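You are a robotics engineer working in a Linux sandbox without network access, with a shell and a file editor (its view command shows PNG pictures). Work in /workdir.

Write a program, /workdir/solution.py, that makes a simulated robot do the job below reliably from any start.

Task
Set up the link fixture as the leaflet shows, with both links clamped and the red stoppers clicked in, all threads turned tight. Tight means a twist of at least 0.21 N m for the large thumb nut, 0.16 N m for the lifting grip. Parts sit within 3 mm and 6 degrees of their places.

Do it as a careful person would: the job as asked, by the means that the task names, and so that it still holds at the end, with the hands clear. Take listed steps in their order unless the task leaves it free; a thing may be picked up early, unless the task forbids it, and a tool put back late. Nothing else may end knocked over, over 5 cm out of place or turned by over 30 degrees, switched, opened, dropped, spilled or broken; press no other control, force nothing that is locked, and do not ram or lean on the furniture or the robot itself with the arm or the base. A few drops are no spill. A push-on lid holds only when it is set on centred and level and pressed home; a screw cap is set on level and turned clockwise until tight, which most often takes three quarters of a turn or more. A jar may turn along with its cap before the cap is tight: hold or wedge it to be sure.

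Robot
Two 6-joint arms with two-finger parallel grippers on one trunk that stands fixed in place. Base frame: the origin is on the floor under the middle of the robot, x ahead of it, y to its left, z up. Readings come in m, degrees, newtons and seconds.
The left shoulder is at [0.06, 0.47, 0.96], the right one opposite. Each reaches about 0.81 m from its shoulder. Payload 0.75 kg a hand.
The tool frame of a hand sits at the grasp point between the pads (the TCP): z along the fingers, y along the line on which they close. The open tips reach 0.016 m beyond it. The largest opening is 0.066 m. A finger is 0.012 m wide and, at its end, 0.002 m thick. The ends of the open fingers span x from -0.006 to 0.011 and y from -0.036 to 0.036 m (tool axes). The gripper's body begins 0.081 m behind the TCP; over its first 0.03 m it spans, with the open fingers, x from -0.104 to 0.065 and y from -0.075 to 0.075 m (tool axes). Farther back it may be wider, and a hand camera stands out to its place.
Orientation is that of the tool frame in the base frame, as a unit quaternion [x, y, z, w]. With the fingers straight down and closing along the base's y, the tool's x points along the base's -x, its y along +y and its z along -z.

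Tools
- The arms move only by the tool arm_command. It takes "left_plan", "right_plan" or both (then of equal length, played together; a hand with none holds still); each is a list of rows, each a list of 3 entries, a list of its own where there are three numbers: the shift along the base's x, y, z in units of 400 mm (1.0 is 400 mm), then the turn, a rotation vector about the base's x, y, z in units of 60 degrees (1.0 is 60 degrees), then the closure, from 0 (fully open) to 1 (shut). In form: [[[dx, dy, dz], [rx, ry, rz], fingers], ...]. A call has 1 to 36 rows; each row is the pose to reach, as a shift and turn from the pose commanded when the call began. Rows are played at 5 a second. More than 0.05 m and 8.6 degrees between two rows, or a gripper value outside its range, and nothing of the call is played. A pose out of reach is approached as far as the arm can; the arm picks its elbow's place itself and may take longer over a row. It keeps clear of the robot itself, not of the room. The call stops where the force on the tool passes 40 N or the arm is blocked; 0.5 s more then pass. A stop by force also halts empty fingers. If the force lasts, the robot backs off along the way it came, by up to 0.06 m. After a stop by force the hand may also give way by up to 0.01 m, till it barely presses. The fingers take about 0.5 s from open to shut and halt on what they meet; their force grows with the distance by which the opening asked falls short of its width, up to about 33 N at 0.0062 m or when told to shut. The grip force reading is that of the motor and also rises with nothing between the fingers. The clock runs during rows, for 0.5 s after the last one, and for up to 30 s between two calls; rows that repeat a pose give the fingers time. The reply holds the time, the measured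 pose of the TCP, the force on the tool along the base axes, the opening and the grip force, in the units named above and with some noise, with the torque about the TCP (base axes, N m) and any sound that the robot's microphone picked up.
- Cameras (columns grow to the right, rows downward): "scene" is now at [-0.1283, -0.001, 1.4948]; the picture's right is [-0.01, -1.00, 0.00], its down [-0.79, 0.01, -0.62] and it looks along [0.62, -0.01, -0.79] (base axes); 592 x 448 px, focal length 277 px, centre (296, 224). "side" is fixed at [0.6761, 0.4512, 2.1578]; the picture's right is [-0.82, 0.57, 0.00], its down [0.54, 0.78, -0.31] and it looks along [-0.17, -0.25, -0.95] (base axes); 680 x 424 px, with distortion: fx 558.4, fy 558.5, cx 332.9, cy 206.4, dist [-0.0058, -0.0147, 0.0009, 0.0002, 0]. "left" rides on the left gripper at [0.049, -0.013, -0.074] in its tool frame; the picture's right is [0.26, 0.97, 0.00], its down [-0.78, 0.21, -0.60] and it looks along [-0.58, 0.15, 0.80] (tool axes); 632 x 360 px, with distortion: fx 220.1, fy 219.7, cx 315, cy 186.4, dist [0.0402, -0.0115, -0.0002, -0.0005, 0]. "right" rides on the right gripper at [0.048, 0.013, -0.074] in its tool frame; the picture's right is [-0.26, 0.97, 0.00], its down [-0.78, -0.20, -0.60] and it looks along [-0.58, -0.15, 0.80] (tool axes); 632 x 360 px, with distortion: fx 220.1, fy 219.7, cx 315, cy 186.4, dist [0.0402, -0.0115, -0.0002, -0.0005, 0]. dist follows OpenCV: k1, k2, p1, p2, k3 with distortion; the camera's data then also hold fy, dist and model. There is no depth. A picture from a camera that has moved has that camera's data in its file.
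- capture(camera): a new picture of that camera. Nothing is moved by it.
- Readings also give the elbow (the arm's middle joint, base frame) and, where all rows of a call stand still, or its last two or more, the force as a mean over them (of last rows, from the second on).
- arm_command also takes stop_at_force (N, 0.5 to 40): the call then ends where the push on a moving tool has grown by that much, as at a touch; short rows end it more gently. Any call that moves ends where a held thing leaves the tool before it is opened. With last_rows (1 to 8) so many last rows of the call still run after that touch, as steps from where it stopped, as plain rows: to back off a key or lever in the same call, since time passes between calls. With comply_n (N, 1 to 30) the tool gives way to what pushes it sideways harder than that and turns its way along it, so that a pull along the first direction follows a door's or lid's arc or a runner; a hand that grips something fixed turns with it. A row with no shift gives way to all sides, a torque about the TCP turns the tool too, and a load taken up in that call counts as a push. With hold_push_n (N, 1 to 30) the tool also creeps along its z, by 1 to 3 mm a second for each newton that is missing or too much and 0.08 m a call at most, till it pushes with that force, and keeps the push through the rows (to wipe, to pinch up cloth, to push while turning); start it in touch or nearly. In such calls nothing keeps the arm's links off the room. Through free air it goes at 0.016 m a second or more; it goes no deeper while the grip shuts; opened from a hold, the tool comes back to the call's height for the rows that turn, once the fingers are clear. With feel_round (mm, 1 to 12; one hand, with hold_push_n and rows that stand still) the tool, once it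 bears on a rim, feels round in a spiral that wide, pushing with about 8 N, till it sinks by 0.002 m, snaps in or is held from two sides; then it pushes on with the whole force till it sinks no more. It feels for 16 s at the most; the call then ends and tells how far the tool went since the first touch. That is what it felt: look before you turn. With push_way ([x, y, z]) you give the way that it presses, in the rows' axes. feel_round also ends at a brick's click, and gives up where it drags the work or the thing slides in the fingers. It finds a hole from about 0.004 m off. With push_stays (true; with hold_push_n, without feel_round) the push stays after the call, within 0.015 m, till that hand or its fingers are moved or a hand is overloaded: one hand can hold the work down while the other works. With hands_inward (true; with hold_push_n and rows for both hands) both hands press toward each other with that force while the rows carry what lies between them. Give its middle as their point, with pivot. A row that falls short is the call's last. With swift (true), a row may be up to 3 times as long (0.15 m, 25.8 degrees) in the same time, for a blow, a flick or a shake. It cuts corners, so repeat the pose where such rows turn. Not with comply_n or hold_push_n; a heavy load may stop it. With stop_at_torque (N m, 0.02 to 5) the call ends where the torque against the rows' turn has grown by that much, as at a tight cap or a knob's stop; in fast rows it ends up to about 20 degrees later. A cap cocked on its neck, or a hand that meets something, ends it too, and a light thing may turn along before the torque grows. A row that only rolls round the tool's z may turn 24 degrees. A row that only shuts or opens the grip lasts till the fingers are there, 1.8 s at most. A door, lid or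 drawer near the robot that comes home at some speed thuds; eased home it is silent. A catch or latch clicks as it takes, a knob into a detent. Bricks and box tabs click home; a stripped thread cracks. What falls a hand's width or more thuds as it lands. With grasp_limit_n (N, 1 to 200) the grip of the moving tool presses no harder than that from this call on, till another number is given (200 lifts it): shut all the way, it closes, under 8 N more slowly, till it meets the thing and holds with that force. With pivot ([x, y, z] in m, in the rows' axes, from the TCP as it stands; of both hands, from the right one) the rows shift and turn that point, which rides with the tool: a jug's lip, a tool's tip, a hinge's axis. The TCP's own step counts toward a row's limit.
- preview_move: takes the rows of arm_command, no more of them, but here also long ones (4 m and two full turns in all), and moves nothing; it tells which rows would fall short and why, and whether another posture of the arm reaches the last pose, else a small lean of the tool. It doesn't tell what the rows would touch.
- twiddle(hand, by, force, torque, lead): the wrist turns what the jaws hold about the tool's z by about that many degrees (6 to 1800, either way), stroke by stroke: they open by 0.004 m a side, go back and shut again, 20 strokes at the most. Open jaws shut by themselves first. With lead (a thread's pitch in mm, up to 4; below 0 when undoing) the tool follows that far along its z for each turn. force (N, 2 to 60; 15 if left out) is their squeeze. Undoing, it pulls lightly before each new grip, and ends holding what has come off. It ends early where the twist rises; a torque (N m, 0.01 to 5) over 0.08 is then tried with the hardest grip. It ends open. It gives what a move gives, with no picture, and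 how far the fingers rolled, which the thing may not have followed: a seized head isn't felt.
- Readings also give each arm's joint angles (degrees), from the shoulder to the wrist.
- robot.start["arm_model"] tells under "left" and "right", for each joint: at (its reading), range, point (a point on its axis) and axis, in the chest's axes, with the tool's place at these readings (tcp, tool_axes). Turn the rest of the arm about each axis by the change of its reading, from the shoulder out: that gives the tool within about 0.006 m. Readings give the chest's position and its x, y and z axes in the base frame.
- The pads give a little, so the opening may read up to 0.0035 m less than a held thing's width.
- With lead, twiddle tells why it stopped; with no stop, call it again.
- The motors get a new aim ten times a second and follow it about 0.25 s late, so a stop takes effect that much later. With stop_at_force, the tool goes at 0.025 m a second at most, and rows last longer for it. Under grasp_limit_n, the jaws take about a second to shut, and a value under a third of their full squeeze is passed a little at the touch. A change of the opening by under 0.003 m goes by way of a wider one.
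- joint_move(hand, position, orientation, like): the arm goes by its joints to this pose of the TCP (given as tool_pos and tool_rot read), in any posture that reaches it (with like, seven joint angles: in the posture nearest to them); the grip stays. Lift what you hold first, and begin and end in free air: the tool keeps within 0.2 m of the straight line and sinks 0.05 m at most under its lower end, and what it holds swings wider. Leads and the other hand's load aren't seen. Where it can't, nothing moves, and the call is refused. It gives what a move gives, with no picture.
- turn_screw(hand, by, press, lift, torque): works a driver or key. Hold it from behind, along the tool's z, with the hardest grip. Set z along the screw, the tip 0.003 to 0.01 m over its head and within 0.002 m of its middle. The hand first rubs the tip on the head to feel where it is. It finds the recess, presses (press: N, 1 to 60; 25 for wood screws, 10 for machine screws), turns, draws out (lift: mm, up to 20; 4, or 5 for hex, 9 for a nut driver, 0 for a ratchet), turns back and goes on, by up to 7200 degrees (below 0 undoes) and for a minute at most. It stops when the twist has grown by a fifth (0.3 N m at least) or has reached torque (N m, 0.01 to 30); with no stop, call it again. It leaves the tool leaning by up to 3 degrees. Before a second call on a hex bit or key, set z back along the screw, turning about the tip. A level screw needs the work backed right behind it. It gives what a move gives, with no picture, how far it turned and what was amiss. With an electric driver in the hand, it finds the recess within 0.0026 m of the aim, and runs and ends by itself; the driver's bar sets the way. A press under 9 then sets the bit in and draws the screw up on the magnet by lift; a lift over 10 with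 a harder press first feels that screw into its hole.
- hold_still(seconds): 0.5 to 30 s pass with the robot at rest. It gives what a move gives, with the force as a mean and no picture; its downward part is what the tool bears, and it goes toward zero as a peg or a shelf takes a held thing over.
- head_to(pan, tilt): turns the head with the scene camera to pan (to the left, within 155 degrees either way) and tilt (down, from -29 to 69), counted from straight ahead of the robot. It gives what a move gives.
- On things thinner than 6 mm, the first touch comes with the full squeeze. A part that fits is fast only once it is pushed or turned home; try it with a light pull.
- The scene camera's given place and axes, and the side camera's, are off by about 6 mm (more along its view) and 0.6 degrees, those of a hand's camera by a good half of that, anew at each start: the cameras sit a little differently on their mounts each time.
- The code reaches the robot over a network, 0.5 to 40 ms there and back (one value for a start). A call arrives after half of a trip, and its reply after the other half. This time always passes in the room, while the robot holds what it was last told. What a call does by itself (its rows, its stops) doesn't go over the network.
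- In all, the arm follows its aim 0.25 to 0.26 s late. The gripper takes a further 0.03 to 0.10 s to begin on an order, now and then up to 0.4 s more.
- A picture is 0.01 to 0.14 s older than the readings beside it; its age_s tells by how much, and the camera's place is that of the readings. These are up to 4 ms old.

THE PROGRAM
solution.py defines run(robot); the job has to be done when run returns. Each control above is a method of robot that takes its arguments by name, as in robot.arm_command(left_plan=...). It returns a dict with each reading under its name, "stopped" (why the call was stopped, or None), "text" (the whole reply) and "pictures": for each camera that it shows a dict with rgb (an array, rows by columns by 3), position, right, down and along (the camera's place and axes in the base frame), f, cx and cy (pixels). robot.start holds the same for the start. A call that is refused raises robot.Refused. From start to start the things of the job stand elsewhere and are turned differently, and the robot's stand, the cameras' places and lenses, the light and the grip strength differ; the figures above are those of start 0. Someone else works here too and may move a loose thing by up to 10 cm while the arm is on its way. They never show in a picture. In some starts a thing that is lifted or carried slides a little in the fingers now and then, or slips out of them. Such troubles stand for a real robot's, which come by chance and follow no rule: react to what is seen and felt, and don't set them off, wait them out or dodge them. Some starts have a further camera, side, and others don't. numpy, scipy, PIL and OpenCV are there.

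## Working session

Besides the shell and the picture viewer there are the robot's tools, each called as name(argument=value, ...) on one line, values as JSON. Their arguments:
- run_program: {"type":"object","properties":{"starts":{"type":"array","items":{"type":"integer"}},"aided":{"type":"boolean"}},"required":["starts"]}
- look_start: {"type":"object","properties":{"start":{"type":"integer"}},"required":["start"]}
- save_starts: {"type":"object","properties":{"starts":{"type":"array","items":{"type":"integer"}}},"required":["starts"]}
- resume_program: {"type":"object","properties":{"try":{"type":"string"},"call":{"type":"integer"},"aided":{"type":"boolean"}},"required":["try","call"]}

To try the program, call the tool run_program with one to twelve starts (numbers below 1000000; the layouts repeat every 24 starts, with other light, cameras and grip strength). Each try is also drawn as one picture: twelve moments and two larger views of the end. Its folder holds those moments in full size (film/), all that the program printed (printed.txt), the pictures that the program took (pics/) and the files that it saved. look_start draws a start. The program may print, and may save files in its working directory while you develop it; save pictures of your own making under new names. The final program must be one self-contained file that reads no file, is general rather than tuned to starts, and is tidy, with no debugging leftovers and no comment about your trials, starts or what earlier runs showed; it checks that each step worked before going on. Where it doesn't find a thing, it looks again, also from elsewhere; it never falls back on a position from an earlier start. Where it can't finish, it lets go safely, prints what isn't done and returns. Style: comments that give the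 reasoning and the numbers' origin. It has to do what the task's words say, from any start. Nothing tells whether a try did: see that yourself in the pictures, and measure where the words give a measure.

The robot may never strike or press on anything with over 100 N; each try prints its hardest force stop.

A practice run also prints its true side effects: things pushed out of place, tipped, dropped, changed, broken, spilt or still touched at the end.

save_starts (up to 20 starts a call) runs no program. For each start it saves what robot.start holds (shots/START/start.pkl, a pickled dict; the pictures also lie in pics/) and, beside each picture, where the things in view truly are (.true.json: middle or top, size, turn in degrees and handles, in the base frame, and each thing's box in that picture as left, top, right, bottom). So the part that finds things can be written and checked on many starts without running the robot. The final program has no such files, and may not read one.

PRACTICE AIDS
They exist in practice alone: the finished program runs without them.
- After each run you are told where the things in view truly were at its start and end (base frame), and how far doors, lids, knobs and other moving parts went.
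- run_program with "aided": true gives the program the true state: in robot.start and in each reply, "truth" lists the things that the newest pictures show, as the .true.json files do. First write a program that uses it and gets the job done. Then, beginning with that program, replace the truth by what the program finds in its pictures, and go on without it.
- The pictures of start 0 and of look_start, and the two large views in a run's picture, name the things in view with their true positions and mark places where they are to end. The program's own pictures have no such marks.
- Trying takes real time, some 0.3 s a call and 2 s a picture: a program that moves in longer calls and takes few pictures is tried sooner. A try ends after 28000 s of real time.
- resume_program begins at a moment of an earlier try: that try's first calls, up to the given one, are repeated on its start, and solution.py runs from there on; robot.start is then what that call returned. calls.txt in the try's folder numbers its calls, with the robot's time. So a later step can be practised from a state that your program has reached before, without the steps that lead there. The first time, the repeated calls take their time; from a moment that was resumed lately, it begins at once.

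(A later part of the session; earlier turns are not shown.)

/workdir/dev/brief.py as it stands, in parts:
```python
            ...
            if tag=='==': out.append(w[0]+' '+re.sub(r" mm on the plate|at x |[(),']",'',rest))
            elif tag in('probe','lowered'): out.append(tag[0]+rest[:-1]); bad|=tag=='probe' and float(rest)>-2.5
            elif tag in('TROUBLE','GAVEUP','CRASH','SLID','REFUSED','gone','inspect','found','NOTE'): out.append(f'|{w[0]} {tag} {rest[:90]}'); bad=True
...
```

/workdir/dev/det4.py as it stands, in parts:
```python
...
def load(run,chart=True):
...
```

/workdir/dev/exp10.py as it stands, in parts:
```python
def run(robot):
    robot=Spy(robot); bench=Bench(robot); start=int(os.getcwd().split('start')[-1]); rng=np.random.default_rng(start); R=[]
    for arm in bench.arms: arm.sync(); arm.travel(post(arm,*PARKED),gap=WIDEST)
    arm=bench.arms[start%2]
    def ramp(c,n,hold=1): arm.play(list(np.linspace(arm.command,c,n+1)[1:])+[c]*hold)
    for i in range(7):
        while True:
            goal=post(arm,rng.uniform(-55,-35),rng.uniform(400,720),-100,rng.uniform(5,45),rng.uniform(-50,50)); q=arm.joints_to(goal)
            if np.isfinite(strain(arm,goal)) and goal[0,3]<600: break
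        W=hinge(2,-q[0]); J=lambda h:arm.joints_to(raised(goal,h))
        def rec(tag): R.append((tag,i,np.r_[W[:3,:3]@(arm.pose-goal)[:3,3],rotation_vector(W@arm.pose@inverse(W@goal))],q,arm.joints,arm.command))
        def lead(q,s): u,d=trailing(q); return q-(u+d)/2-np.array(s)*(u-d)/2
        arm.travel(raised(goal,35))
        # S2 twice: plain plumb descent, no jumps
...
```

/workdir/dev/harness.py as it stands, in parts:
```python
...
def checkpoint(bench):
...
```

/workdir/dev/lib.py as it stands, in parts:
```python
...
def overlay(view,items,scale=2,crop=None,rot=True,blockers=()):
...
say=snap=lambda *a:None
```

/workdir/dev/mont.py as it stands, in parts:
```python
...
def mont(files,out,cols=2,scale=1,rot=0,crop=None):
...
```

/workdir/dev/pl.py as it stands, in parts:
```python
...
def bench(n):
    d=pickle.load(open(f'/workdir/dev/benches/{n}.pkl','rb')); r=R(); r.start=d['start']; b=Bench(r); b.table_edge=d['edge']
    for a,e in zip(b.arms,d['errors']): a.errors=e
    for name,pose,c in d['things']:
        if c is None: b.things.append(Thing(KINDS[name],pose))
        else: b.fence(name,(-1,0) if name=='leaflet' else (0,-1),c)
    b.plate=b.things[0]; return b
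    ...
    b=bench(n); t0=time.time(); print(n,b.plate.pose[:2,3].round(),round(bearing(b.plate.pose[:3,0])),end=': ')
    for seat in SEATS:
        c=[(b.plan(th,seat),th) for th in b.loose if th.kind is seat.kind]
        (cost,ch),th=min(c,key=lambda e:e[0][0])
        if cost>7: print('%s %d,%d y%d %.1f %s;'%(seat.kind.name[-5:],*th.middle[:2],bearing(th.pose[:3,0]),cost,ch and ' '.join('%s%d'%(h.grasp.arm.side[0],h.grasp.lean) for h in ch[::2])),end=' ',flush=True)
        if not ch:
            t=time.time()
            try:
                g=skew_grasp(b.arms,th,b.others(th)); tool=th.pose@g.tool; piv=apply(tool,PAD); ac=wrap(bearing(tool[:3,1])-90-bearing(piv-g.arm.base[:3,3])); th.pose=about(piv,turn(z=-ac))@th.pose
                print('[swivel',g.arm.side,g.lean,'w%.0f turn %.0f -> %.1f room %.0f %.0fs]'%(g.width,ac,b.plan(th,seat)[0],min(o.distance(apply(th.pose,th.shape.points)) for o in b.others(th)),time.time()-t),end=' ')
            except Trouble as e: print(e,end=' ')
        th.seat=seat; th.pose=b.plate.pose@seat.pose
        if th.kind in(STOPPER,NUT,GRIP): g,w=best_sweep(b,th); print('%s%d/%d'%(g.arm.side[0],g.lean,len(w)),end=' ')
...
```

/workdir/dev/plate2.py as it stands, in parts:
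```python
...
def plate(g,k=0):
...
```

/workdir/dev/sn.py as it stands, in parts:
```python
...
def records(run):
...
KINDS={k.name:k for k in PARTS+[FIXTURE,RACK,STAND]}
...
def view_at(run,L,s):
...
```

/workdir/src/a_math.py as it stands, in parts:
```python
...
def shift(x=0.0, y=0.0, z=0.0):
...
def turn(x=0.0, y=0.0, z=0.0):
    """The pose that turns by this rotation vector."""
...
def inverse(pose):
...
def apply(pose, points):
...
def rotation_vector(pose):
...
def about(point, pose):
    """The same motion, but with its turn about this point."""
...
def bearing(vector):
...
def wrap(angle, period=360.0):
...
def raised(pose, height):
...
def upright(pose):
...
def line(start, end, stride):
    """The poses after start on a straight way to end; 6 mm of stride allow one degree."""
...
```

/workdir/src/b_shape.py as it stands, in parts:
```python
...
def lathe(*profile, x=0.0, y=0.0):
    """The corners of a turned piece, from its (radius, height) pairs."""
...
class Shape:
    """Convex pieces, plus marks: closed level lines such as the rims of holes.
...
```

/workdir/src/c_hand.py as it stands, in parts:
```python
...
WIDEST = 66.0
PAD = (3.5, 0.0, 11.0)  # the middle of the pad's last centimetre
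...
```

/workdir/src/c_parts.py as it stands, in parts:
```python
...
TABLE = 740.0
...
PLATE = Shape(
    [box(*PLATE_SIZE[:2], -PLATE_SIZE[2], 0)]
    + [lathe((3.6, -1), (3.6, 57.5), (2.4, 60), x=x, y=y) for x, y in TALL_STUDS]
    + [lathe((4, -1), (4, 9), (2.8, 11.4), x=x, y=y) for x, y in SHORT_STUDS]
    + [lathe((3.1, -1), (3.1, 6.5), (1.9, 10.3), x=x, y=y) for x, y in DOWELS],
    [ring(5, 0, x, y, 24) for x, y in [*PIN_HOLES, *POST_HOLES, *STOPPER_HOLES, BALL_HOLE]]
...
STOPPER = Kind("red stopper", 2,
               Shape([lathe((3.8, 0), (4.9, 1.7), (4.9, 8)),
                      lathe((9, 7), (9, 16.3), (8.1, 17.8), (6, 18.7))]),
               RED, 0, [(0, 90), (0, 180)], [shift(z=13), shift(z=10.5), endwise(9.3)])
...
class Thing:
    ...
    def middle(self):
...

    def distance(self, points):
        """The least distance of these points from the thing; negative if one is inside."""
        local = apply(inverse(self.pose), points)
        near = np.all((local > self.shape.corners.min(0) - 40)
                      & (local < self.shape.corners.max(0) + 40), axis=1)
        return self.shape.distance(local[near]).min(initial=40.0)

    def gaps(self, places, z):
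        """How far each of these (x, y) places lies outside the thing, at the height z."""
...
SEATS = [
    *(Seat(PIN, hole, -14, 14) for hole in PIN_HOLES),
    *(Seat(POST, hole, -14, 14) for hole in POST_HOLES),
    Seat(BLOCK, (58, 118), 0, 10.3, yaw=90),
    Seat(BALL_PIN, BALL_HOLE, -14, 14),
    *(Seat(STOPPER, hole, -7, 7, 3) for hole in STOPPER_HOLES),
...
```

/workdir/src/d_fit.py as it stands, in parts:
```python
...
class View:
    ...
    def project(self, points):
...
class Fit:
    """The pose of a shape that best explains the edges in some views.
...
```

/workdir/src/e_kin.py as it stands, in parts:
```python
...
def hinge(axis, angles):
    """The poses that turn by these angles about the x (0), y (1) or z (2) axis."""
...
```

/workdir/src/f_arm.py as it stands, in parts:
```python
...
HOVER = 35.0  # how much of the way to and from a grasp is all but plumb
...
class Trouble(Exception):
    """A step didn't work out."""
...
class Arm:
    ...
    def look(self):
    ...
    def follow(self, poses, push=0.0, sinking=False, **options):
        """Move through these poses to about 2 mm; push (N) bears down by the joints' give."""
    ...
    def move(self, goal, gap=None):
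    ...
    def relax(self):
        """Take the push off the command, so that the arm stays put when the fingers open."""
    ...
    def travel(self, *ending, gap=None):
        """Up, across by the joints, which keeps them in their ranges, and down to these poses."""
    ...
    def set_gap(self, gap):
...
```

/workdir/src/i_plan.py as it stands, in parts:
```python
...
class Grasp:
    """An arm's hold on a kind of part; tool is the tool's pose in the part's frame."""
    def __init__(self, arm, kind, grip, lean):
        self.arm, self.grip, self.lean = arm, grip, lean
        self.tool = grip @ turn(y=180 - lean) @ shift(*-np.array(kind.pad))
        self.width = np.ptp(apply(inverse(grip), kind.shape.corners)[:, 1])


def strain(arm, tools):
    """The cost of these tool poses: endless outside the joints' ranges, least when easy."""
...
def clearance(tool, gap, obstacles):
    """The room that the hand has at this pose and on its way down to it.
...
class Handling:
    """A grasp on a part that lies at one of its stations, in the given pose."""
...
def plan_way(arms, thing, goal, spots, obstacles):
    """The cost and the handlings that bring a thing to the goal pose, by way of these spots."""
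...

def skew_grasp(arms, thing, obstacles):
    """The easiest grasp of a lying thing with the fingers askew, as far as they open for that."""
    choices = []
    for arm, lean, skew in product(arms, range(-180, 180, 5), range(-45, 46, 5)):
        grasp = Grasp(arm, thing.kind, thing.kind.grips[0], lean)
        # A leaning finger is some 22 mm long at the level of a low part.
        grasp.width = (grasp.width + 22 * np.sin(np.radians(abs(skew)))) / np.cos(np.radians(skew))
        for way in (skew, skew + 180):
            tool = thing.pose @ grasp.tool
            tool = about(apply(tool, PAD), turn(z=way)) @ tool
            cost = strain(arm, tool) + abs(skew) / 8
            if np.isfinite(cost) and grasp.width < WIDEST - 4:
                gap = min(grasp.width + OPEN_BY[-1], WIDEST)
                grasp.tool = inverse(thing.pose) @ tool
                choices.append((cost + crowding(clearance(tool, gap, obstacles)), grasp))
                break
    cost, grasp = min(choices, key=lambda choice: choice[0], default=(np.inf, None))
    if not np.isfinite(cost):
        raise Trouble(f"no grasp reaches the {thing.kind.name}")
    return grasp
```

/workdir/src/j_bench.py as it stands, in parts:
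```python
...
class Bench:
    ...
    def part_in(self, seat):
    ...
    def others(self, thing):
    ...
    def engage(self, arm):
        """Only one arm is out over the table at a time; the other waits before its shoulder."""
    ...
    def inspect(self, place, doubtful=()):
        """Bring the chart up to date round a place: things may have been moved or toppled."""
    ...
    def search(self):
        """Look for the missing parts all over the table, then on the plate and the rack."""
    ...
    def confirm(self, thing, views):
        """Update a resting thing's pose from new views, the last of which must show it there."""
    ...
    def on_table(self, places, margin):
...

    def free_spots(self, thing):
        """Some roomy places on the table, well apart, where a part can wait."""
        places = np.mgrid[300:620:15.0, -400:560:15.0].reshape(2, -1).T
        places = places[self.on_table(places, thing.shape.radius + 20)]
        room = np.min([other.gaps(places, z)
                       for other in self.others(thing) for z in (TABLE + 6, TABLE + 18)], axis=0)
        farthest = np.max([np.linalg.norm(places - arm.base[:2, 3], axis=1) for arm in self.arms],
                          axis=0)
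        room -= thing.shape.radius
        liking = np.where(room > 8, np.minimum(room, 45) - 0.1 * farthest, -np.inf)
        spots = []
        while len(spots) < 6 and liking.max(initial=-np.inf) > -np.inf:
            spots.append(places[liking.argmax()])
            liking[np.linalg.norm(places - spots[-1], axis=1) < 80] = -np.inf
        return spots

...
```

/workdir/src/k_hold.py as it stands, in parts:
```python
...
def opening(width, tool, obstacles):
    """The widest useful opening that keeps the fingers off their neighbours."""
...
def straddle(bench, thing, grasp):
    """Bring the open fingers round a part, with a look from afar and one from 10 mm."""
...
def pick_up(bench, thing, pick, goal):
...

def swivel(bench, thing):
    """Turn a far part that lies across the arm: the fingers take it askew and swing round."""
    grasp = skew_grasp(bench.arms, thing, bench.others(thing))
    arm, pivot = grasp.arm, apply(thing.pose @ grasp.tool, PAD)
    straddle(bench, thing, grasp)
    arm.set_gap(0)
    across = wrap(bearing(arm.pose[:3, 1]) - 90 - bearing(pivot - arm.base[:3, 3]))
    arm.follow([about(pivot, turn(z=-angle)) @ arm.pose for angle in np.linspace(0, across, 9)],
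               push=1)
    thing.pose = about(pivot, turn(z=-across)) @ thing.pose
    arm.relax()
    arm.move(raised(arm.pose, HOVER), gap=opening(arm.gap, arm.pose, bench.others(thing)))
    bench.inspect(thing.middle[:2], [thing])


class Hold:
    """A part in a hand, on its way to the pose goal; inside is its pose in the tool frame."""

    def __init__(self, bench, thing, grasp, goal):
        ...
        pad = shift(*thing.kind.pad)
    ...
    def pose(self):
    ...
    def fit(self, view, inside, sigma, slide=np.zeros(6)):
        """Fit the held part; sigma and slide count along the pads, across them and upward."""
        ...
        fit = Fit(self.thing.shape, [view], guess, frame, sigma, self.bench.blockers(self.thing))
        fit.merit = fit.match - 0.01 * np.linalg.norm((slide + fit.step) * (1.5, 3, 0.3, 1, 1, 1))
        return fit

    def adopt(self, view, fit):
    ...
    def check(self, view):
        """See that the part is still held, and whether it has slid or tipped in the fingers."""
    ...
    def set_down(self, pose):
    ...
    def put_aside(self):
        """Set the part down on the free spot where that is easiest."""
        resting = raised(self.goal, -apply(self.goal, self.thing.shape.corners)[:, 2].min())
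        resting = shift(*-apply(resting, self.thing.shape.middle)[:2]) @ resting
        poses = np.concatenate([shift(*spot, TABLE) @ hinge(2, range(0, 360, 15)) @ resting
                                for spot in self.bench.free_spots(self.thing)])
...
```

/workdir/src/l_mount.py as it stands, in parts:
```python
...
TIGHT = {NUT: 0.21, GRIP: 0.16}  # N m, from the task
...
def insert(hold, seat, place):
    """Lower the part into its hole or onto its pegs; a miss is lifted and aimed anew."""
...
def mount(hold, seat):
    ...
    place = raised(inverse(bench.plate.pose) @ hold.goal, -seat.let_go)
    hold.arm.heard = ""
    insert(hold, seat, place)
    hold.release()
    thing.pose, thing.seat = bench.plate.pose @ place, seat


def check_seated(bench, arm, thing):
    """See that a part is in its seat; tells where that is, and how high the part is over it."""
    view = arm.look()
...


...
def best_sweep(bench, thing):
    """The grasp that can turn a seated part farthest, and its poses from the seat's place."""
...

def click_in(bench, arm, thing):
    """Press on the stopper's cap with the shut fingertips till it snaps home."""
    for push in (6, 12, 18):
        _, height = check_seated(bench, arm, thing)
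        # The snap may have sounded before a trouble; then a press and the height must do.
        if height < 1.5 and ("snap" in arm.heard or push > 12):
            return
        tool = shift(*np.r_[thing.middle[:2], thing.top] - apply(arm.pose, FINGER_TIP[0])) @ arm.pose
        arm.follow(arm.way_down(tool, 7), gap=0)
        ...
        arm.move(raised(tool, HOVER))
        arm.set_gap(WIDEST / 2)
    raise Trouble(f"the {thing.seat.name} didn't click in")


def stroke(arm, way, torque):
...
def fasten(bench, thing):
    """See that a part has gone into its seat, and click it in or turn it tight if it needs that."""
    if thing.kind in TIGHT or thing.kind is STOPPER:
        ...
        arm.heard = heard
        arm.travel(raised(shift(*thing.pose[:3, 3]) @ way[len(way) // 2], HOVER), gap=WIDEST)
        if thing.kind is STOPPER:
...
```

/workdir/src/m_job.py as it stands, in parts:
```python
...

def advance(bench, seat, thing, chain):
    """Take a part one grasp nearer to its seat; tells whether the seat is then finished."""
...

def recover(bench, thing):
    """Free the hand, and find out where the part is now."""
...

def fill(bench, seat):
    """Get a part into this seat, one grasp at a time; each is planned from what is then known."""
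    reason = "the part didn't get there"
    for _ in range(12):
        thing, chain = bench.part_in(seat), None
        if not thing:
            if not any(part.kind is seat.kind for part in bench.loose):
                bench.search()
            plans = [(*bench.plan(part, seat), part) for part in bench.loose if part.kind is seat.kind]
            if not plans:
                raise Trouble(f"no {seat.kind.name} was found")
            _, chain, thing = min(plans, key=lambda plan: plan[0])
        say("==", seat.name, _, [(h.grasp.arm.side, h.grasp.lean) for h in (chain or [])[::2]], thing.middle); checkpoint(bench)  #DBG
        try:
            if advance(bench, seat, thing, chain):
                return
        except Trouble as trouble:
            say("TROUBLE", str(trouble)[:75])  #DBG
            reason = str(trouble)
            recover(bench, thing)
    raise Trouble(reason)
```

View /workdir/pics/a.png

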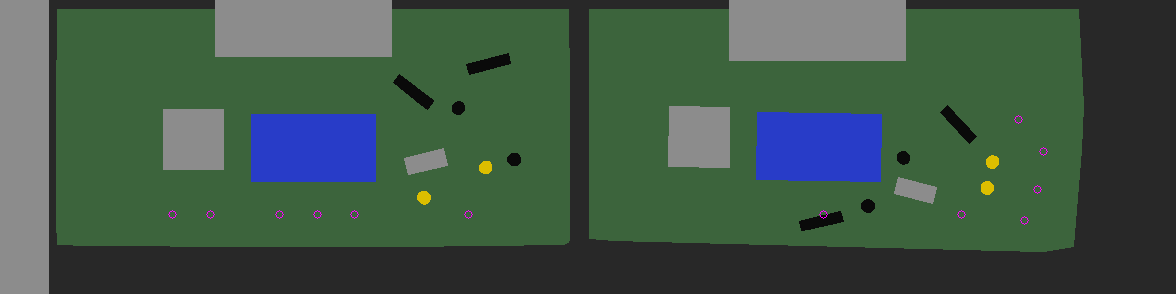

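```bash
cd /workdir && cat > /tmp/e4.py <<'E'
import sys; sys.path.insert(0,'/workdir/dev'); from ed import *
cut('i_plan.py','def skew_grasp(',None,'''def plan_swivel(arms, thing, obstacles):
    """A pick with the fingers askew and a put with the hand swung round to the arm's line."""
    choices = []
    for arm, grip, lean in product(arms, thing.kind.grips, range(-180, 180, 5)):
        tool = thing.pose @ Grasp(arm, thing.kind, grip, lean).tool
        pivot, yaws = apply(tool, PAD), np.r_[-45:46:5, 135:226:5]
        tools = about(pivot, hinge(2, yaws)) @ tool
        costs = strain(arm, tools) + np.abs(wrap(yaws, 180)) / 8 + abs(grip[0, 3]) / 8
        choices += [(costs[k], wrap(yaws[k], 180), tools[k], (arm, thing.kind, grip, lean))
                    for k in np.flatnonzero(np.isfinite(costs))]
    for _, skew, tool, held in sorted(choices, key=lambda choice: choice[0]):
        grasp = Grasp(*held)
        grasp.tool, grasp.askew = inverse(thing.pose) @ tool, True
        # A leaning finger is some 22 mm long at the level of a low part.
        grasp.width = (grasp.width + 22 * abs(np.sin(np.radians(skew)))) / np.cos(np.radians(skew))
        if grasp.width < WIDEST - 6 and clearance(tool, grasp.width + 6, obstacles) > 4:
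            pivot = apply(tool, PAD)
            swung = about(pivot, turn(z=bearing(pivot - grasp.arm.base[:3, 3]) + 90 - bearing(tool[:3, 1])))
            return [Handling(0, pose, grasp, 0) for pose in (thing.pose, swung @ thing.pose)]
    return None


''')
sub('i_plan.py','''        self.arm, self.grip, self.lean = arm, grip, lean
''','''        self.arm, self.grip, self.lean, self.askew = arm, grip, lean, False
''')
cut('j_bench.py','    def free_spots(',None,'''    def free_spots(self, thing, count=6, apart=80):
        """Some roomy places on the table where a part can wait, those between the arms first."""
        places = np.mgrid[300:680:10.0, -480:560:10.0].reshape(2, -1).T
        places = places[self.on_table(places, thing.shape.radius + 20)]
        room = np.min([other.gaps(places, z)
                       for other in self.others(thing) for z in (TABLE + 6, TABLE + 18)], axis=0)
        farthest = np.max([np.linalg.norm(places - arm.base[:2, 3], axis=1) for arm in self.arms],
                          axis=0)
        room -= thing.shape.radius
        liking = np.where(room > 8, np.minimum(room, 45) - 0.15 * farthest, -np.inf)
        spots = []
        while len(spots) < count and liking.max(initial=-np.inf) > -np.inf:
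            spots.append(places[liking.argmax()])
            liking[np.linalg.norm(places - spots[-1], axis=1) < apart] = -np.inf
        return spots

    def plan(self, thing, goal, obstacles):
        """The cost and the handlings of a part's way to the goal; a hard way is sought longer."""
        cost, chain = plan_way(self.arms, thing, goal, self.free_spots(thing), obstacles)
        if cost < 9:
            return cost, chain
        spots = self.free_spots(thing, 24, 35)
        cost, chain = plan_way(self.arms, thing, goal, spots + self.free_spots(thing), obstacles)
        swivel = not chain and plan_swivel(self.arms, thing, obstacles)
        if swivel:
            cost, chain = plan_way(self.arms, Thing(thing.kind, swivel[1].pose), goal, spots, obstacles)
            return cost + 10, chain and swivel + chain
        return cost, chain

    def next_grasp(self, seat):
        """The part to take next for a seat, its pick and its put, and whether that is the seat."""
        goal = raised(self.plate.pose @ seat.pose, seat.let_go)
        parts = [part for part in self.loose if part.kind is seat.kind]
        if not parts:
            raise Trouble(f"no {seat.kind.name} was found")
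        _, chain, part = min(((*self.plan(part, goal, self.others(part)), part) for part in parts),
                             key=lambda plan: plan[0])
        say("==", seat.name, _, [(h.grasp.arm.side, h.grasp.lean) for h in (chain or [])[::2]], part.middle)  #DBG
        if chain:
            return part, *chain[:2], len(chain) == 2
        # Another loose part may stand in the hand's way; then that is moved first.
        for other in sorted(self.loose, key=lambda other: np.linalg.norm(other.middle - part.middle))[1:6]:
            rest = [thing for thing in self.others(part) if thing is not other]
            for spot in self.free_spots(other, 12) if self.plan(part, goal, rest)[1] else ():
                moved = Thing(other.kind, shift(*spot - other.middle[:2]) @ on_floor(other))
                _, chain = plan_way(self.arms, other, moved.pose, [], self.others(other))
                if chain and self.plan(part, goal, [*rest, moved])[1]:
                    say("NOTE aside", other.kind.name, other.middle, spot)  #DBG
                    return other, *chain[:2], False
        raise Trouble(f"no grasp reaches the {seat.kind.name}")


''')
sub('j_bench.py',"Thing(other.kind, shift(*spot - other.middle[:2]) @ on_floor(other))","Thing(other.kind, shift(*spot) @ other.on_table())")
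sub('c_parts.py','''    def distance(self, points):
        """The least''','''    def on_table(self):
        """Its pose, not turned, if it lay at the table's height with its middle over the origin."""
        bottom = apply(self.pose, self.shape.corners)[:, 2].min()
        return shift(*-self.middle[:2], TABLE - bottom) @ self.pose

    def distance(self, points):
        """The least''')
cut('k_hold.py','def swivel(','class Hold','''def swivel(bench, thing, grasp, goal):
    """Turn a far part that lies across the arm: the fingers take it askew and swing round."""
    arm = grasp.arm
    straddle(bench, thing, grasp)
    arm.set_gap(0)
    angles = np.linspace(0, rotation_vector(goal @ inverse(thing.pose))[2], 9)
    arm.follow(about(apply(arm.pose, PAD), hinge(2, angles)) @ arm.pose, push=1)
    arm.relax()
    arm.move(raised(arm.pose, HOVER), gap=opening(arm.gap, arm.pose, bench.others(thing)))
    thing.pose = goal
    bench.inspect(thing.middle[:2], [thing])


''')
sub('k_hold.py','''        resting = raised(self.goal, -apply(self.goal, self.thing.shape.corners)[:, 2].min())
        resting = shift(*-apply(resting, self.thing.shape.middle)[:2]) @ resting
        poses = np.concatenate([shift(*spot, TABLE) @ hinge''','''        resting = Thing(self.thing.kind, self.goal).on_table()
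        poses = np.concatenate([shift(*spot) @ hinge''')
cut('m_job.py','def advance(','def recover','''def handle(bench, thing, pick, put, seat):
    """One grasp: into the seat if one is given, else to a place on the way."""
    if pick.grasp.askew:
        return swivel(bench, thing, pick.grasp, put.pose)
    hold = pick_up(bench, thing, pick, put.pose)
    if seat:
        return mount(hold, seat)
    hold.set_down(put.pose)
    bench.confirm(thing, [hold.arm.look()])


''')
cut('m_job.py','def fill(',None,'''def fill(bench, seat):
    """Get a part into this seat, one grasp at a time; each is planned from what is then known."""
    reason = "the part didn't get there"
    for _ in range(12):
        if seat.kind in bench.missing and not any(part.kind is seat.kind for part in bench.loose):
            bench.search()
        checkpoint(bench)  #DBG
        thing = bench.part_in(seat)
        if not thing:
            thing, pick, put, last = bench.next_grasp(seat)
        try:
            if not thing.seat:
                handle(bench, thing, pick, put, last and seat)
            if thing.seat:
                return fasten(bench, thing)
        except Trouble as trouble:
            say("TROUBLE", str(trouble)[:75])  #DBG
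            reason = str(trouble)
            recover(bench, thing)
    raise Trouble(reason)


''')
sub('l_mount.py','''    thing.pose, thing.seat = bench.plate.pose @ place, seat
''','''    thing.pose, thing.seat = bench.plate.pose @ place, seat
    check_seated(bench, hold.arm, thing)
''')
E
python /tmp/e4.py; cd dev; python - <<'E'
s=open('pl.py').read()
s=s[:s.index("    for seat in SEATS:")]+'''    for seat in SEATS:
        out=[]
        for k in range(6):
            try: th,pick,put,last=b.next_grasp(seat)
            except Trouble as e: out+=[str(e)]*3; break
            out.append('%s %d,%d %s%d%s %.1f+%.1f'%(th.kind.name[-5:],*th.middle[:2],pick.grasp.arm.side[0],pick.grasp.lean,'S'*pick.grasp.askew,pick.cost,put.cost)); th.pose=put.pose
            if pick.cost>3 or put.cost>3: out+=['','']
            if last: th.seat=seat; th.pose=b.plate.pose@seat.pose; break
        if len(out)>2: print(' > '.join(o for o in dict.fromkeys(out) if o),end='; ',flush=True)
    print('(%.0fs)'%(time.time()-t0))
'''
open('pl.py','w').write(s)
E
export OMP_NUM_THREADS=1 OPENBLAS_NUM_THREADS=1; (python pl.py 0 1 2 3 4 5 14 > /tmp/o1 2>&1 &  python pl.py 6 7 8 12 20 > /tmp/o2 2>&1; wait); cat /tmp/o1 /tmp/o2
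```

```text
0 [550.   9.] 0: (14s)
1 [548.  14.] 0: strap 747,-403 r50S 0.0+0.0 > strap 737,-410 r50 3.1+2.5 > strap 390,0 l20 0.2+0.3; (15s)
2 [496.  69.] 0: strap 606,-153 r35S 0.0+0.0 > strap 606,-152 r20 0.1+0.1 > strap 340,20 l10 0.2+0.2; (17s)
3 [550.  81.] 0: (12s)
4 [498.  17.] 0: strap 718,-286 r50S 0.0+0.0 > strap 719,-286 r35 1.5+0.9 > strap 350,110 l10 0.2+0.2; (11s)
5 [550.  10.] 0: (10s)
14 [565.  24.] 0: (9s)
6 [561.  25.] 0: g pin 565,209 l100 0.3+0.3 > g pin 450,360 l50 3.4+2.1; (30s)
7 [548. 118.] 0: strap 720,-285 r45S 0.0+0.0 > strap 721,-285 r30 0.8+0.3 > strap 390,80 l10 0.4+0.1; (47s)
8 [550. 210.] -1: opper 412,263 l-130 3.1+4.2 > opper 350,80 l-40 2.6+3.4; (130s)
12 [561.  74.] 0:  post 527,483 l50 3.5+1.9; strap 752,-272 r50S 0.0+0.0 > strap 752,-271 r35 1.1+0.9 > strap 400,90 l15 0.2+0.2; (37s)
20 [543.   9.] 0:  post 692,264 l115 0.6+0.6 >  post 400,190 l50 3.4+1.8; block 390,-159 l-45 1.5+4.5; strap 389,-246 r-20 1.7+3.0; (31s)
```

```bash
cd /workdir/dev && cat > held2.py <<'E'
from sn import *
import lib
class A: pass
log=[]; lib.say=lambda *a: log.append(a); lib.snap=lambda tag,v,it,*a: log.append((tag,*a))
ims=[]
for run in sys.argv[1:]:
    L=records(run); closed={int(l.split()[0])+1 for l in open(f'/workdir/runs/{run}/say.txt') if ' closed ' in l}; h=None; out=[]; t0=time.time(); n=0
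    plate=[s for s in L if s.get('snap')=='plate'][0]['items'][0][1]
    for s in L:
        if s.get('snap')!='held': continue
        v=view_at(run,L,s); k,p=s['items'][0]; log.clear()
        if s['n'] in closed:
            h=Hold.__new__(Hold); h.thing=Thing(KINDS[k],p); h.arm=A(); h.arm.gap=s['gap']; h.bench=A(); h.bench.blockers=lambda t:[(PLATE,plate)]; h.inside=inverse(s['tool'])@p; h.slid=False; c=0
            if k=='red stopper':
                for _ in range(2): h.adopt(v,h.fit(v,h.inside,(1.5,.3,.3,.7,.7,.7)))
                out.append('stop %d %.2f'%(s['n'],log[-1][1])); cc=v.project(h.thing.middle); ims.append(overlay(v,[(STOPPER.shape,h.thing.pose)],2,np.r_[cc-40,cc+40]))
            h.grasped=h.inside
        elif c<4:
            c+=1; n+=1; h.check(v)
            if len(log)>1 or log[-1][1]<0.45: out.append('%s %d %s %s'%(k[-5:],s['n'],np.round(log[0][1:3 if len(log)>1 else 2],2),log[-1][2].round(1)))
    print(run,'%.1fs'%((time.time()-t0)/n),'; '.join(out))
if ims: mont(ims[:8],'/workdir/pics/a.png',cols=8)
E
export OMP_NUM_THREADS=1; rm -f ../pics/a.png; python held2.py 012_start0 012_start3 012_start14 012_start20 012_start5 | sed 's/  */ /g'
```

```text
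012_start0 0.3s stop 247 0.91; stop 271 0.49; opper 274 [0.34 0.66] [ 0.7 -0.2 -3.8 -0.1 -2.6 0.5]; stop 331 0.59
012_start3 0.3s stop 297 0.81; opper 300 [0.68 0.83] [ 1. 0.4 -2.5 -1.3 3.2 0.3]; stop 321 0.80; strap 439 [0.48 0.73] [ 1.4 -0.1 2.2 0.2 0.9 -0.3]
012_start14 0.3s post 184 [0.57 0.74] [-0.6 0.3 3. 0.4 3.3 -0.4]; l pin 236 [0.16 0.71] [ 4.7 -0.4 8.9 2.7 0.3 -2. ]; stop 268 0.77; stop 285 0.87; stop 309 0.77; opper 321 [0.77 0.94] [-1. 0.1 1.7 0.4 1.1 0.2]
012_start20 0.3s stop 279 0.79; stop 296 0.86
012_start5 0.3s 
```

View /workdir/pics/a.png

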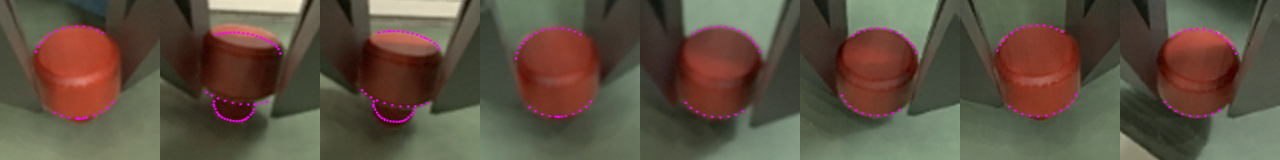

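```bash
cd /workdir/dev && python - <<'E'
import json
d=json.load(open('/workdir/shots/0/pics/000_scene.true.json'))
print({t['name']:(t['size'],t['foot_top_z']) for t in d['things']})
E
cat > stop1.py <<'E'
from sn import *
from scipy.optimize import minimize
G=[]
for run in ['012_start0','012_start3','012_start14','012_start20']:
    L=records(run); S=[s for s in L if s.get('snap')=='refit' and s['items'][0][0]=='red stopper' and upright(s['items'][0][1])]
    for a,b in zip(S,S[1:]):
        if b['n']-a['n']==2 and a['gap']>60: G.append(([view_at(run,L,a),view_at(run,L,b)],b['items'][0][1]))
print(len(G))
def shape(p): return Shape([lathe((p[0]-1,0),(p[0],1.5),(p[0],9)),lathe((p[1]-p[6],p[2]),(p[1],p[2]+p[6]+.01),(p[1],p[3]),(p[4],p[5]))])
def fits(p):
    s=shape(p); return s,[Fit(s,vs[-1:],T,T,(2,2,.7,.3,.3,1),reaches=(5,3,2,1.4,1,.8)) for vs,T in G]
def cost(p): return -np.mean([f.match for f in fits(p)[1]])
p=np.array([4.7,9,7,17.3,7.6,19,.3]); best=cost(p); print(best)
for step in (.6,.3):
  for it in range(2):
    for i in range(7):
        for d in (step,-step):
            q=p.copy(); q[i]+=d
            if q[6]<0: continue
            c=cost(q)
            if c<best: p,best=q,c
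  print(p,best)
s,F=fits(p); ims=[]
for f,(vs,T) in zip(F,G):
    cc=vs[-1].project(apply(f.pose,s.middle)); ims.append(overlay(vs[-1],[(s,f.pose)],3,np.r_[cc-35,cc+35])); print(round(f.match,2),round(f.pose[2,3],1),end='; ')
mont(ims[:6],'/workdir/pics/a.png',cols=6)
E
export OMP_NUM_THREADS=1; rm -f ../pics/a.png; python stop1.py
```

```text
{'locating pin': ([0.018, 0.018, 0.037], [0.74, 0.777]), 'heel post': ([0.02, 0.02, 0.051], [0.74, 0.791]), 'datum ball pin': ([0.018, 0.018, 0.051], [0.74, 0.791]), 'setting block': ([0.04, 0.025, 0.025], [0.74, 0.765]), 'milled link': ([0.08, 0.036, 0.016], [0.74, 0.756]), 'fixture strap': ([0.024, 0.102, 0.012], [0.74, 0.752]), 'thick washer': ([0.023, 0.023, 0.005], [0.756, 0.761]), 'chip stopper': ([0.018, 0.018, 0.019], [0.74, 0.759])}
11
-0.6867270670659363
[ 5.3  9.6  7.6 17.3  7.6 19.6  0.3] -0.7578012501597442
[ 5.3  9.6  7.6 17.3  7.6 19.6  0.3] -0.7578012501597442
0.85 735.5; 0.75 736.6; 0.79 737.6; 0.76 734.6; 0.86 734.9; 0.86 735.0; 0.89 734.7; 0.82 735.9; 0.08 735.3; 0.87 734.4; 0.8 735.8; 
```

View /workdir/pics/a.png

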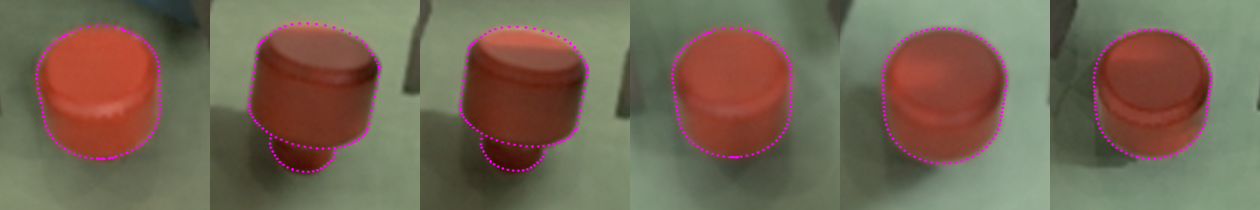

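```bash
cd /workdir && python - <<'E'
import sys; sys.path.insert(0,'/workdir/dev'); from ed import *
sub('c_parts.py','lathe((9, 7), (9, 16.3), (8.1, 17.8), (6, 18.7))','lathe((9, 7), (9, 16.7), (7.3, 18.6))')
sub('k_hold.py','''        fit.merit = fit.match - 0.01 * np.linalg.norm((slide + fit.step) * (1.5, 3, 0.3, 1, 1, 1))''','''        fit.merit = fit.match - 0.01 * np.linalg.norm((fit.step + slide) * (1.5, 3, 0.3, 1, 1, 1))''')
s=open('/workdir/dev/brief.py').read()
s=s.replace("elif tag in('probe','lowered'): out.append(tag[0]+rest[:-1]); bad|=tag=='probe' and float(rest)>-2.5","elif tag in('probe','lowered','wiggled'): out.append(tag[0]+rest[:-1]); bad|=sum(o[0]=='p' for o in out)>2")
open('/workdir/dev/brief.py','w').write(s)
E
python build.py exp12 && (python -m pyflakes solution.py 2>&1 | head); python - <<'E'
import ast,builtins
src=open('/workdir/solution.py').read(); t=ast.parse(src)
names={n.id for n in ast.walk(t) if isinstance(n,ast.Name) and isinstance(n.ctx,ast.Load)}
defs={n.id for n in ast.walk(t) if isinstance(n,ast.Name) and isinstance(n.ctx,ast.Store)}|{n.name for n in ast.walk(t) if isinstance(n,(ast.FunctionDef,ast.ClassDef,ast.ExceptHandler))}|{a.arg for a in ast.walk(t) if isinstance(a,ast.arg)}|{(a.asname or a.name) for a in ast.walk(t) if isinstance(a,ast.alias)}
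print(names-defs-set(dir(builtins)))
attrs={n.attr for n in ast.walk(t) if isinstance(n,ast.Attribute) and isinstance(n.ctx,ast.Load) and isinstance(n.value,ast.Name) and n.value.id in('arm','hold','bench','self','thing','grasp','seat','view','fit')}
st={n.attr for n in ast.walk(t) if isinstance(n,ast.Attribute) and isinstance(n.ctx,ast.Store)}|defs
print(attrs-st)
E
grep -n "fit_resting(\|best_views(\|opening(\|\.plan(" src/*.py | cut -c1-140
```

```text
2010 lines
python3.13: No module named pyflakes
set()
set()
src/h_find.py:91:def best_views(views, thing, blockers):
src/h_find.py:97:def fit_resting(thing, views, blockers):
src/h_find.py:119:        fit = fit_resting(thing, best_views(views, thing, blockers), blockers)
src/j_bench.py:155:            showing = best_views(views, thing, self.blockers(thing))
src/j_bench.py:156:            if len(showing) > 1 and fit_resting(thing, showing, self.blockers(thing)).match < 0.25:
src/j_bench.py:199:        fit = fit_resting(thing, views, blockers)
src/j_bench.py:201:            other = fit_resting(Thing(thing.kind, shift(*offset) @ thing.pose), views, blockers)
src/j_bench.py:203:        last = fit_resting(Thing(thing.kind, fit.pose), views[-1:], blockers)
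src/j_bench.py:278:        _, chain, part = min(((*self.plan(part, goal, self.others(part)), part) for part in parts),
src/j_bench.py:286:            for spot in self.free_spots(other, 12) if self.plan(part, goal, rest)[1] else ():
src/j_bench.py:289:                if chain and self.plan(part, goal, [*rest, moved])[1]:
src/k_hold.py:11:def opening(width, tool, obstacles):
src/k_hold.py:23:    arm.travel(*arm.way_down(tool, 10), gap=opening(grasp.width, tool, bench.others(thing)))
src/k_hold.py:56:    arm.move(raised(arm.pose, HOVER), gap=opening(arm.gap, arm.pose, bench.others(thing)))
src/k_hold.py:134:        arm.set_gap(opening(self.width, arm.pose, self.bench.others(self.thing)))
```

```bash
cd /workdir && for r in 012_start0 012_start3 012_start14 012_start20; do awk '/ == /{p=($0~/stopper/)} p&&/seated|pressed|probe -[3-9]/' runs/$r/say.txt | cut -d' ' -f3- | cut -c1-32 | tr '\n' ';'; echo; done
```

```text
probe -4.98;seated 0.89 [.33 -.20 1.7 -.44 .;pressed [1.1 -.33 1.8] [-1.8 -1.;seated 0.90 [-.16 .05 1.1 -.03 .;seated 0.87 [.73 -.20 2.2 .12 -.;pressed [.93 -.19 2.8] [2.6 -2.2;seated 0.91 [.09 .12 1.2 .40 -.4;
probe -3.64;seated 0.90 [.37 -.30 2.3 -.59 .;pressed [1.2 .56 1.9] [-.50 -1.0;seated 0.86 [.31 -.09 1.0 -.45 -;probe -3.47;seated 0.85 [.10 -.19 2.2 .09 -.;pressed [1.0 -1.1 1.1] [-1.0 1.2;seated 0.88 [-.02 -.28 1.3 .13 .;
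probe -5.46;seated 0.88 [.71 -.23 1.1 -.16 .;pressed [.25 .10 .63] [.60 .90 1;seated 0.93 [.06 -.08 .19 .03 .8;
probe -4.30;seated 0.91 [.38 -.17 1.9 -.18 .;pressed [.65 -.08 .18] [-1.1 .60;seated 0.90 [-.10 -.08 1.1 .04 .;
```

```bash
cd /workdir && python - <<'E'
import sys; sys.path.insert(0,'/workdir/dev'); from ed import *
sub('l_mount.py','''        _, height = check_seated(bench, arm, thing)
        # The snap may have sounded before a trouble; then a press and the height must do.
        if height < 1.5 and ("snap" in arm.heard or push > 12):
            return
''','''        check_seated(bench, arm, thing)
''')
sub('l_mount.py','''        arm.set_gap(WIDEST / 2)
''','''        arm.set_gap(WIDEST / 2)
        if snap_heard(bench):
            return
''')
sub('l_mount.py','''def click_in(''','''def snap_heard(bench):
    return any("snap" in arm.heard for arm in bench.arms)


def click_in(''')
sub('l_mount.py','''    hold.arm.heard = ""
''','')
cut('l_mount.py','''    """See that a part has gone into its seat, and click''','        arm.travel(raised(shift','''    """Click a seated part in or turn it tight, if it needs that."""
    if thing.kind in TIGHT or (thing.kind is STOPPER and not snap_heard(bench)):
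        grasp, way = best_sweep(bench, thing)
        arm = grasp.arm
        say("sweep", arm.side, grasp.lean, len(way))  #DBG
        bench.engage(arm)
''')
sub('m_job.py','''    for _ in range(12):
''','''    for arm in bench.arms:
        arm.heard = ""
    for _ in range(12):
''')
E
python build.py exp12
```

```text
2013 lines
```

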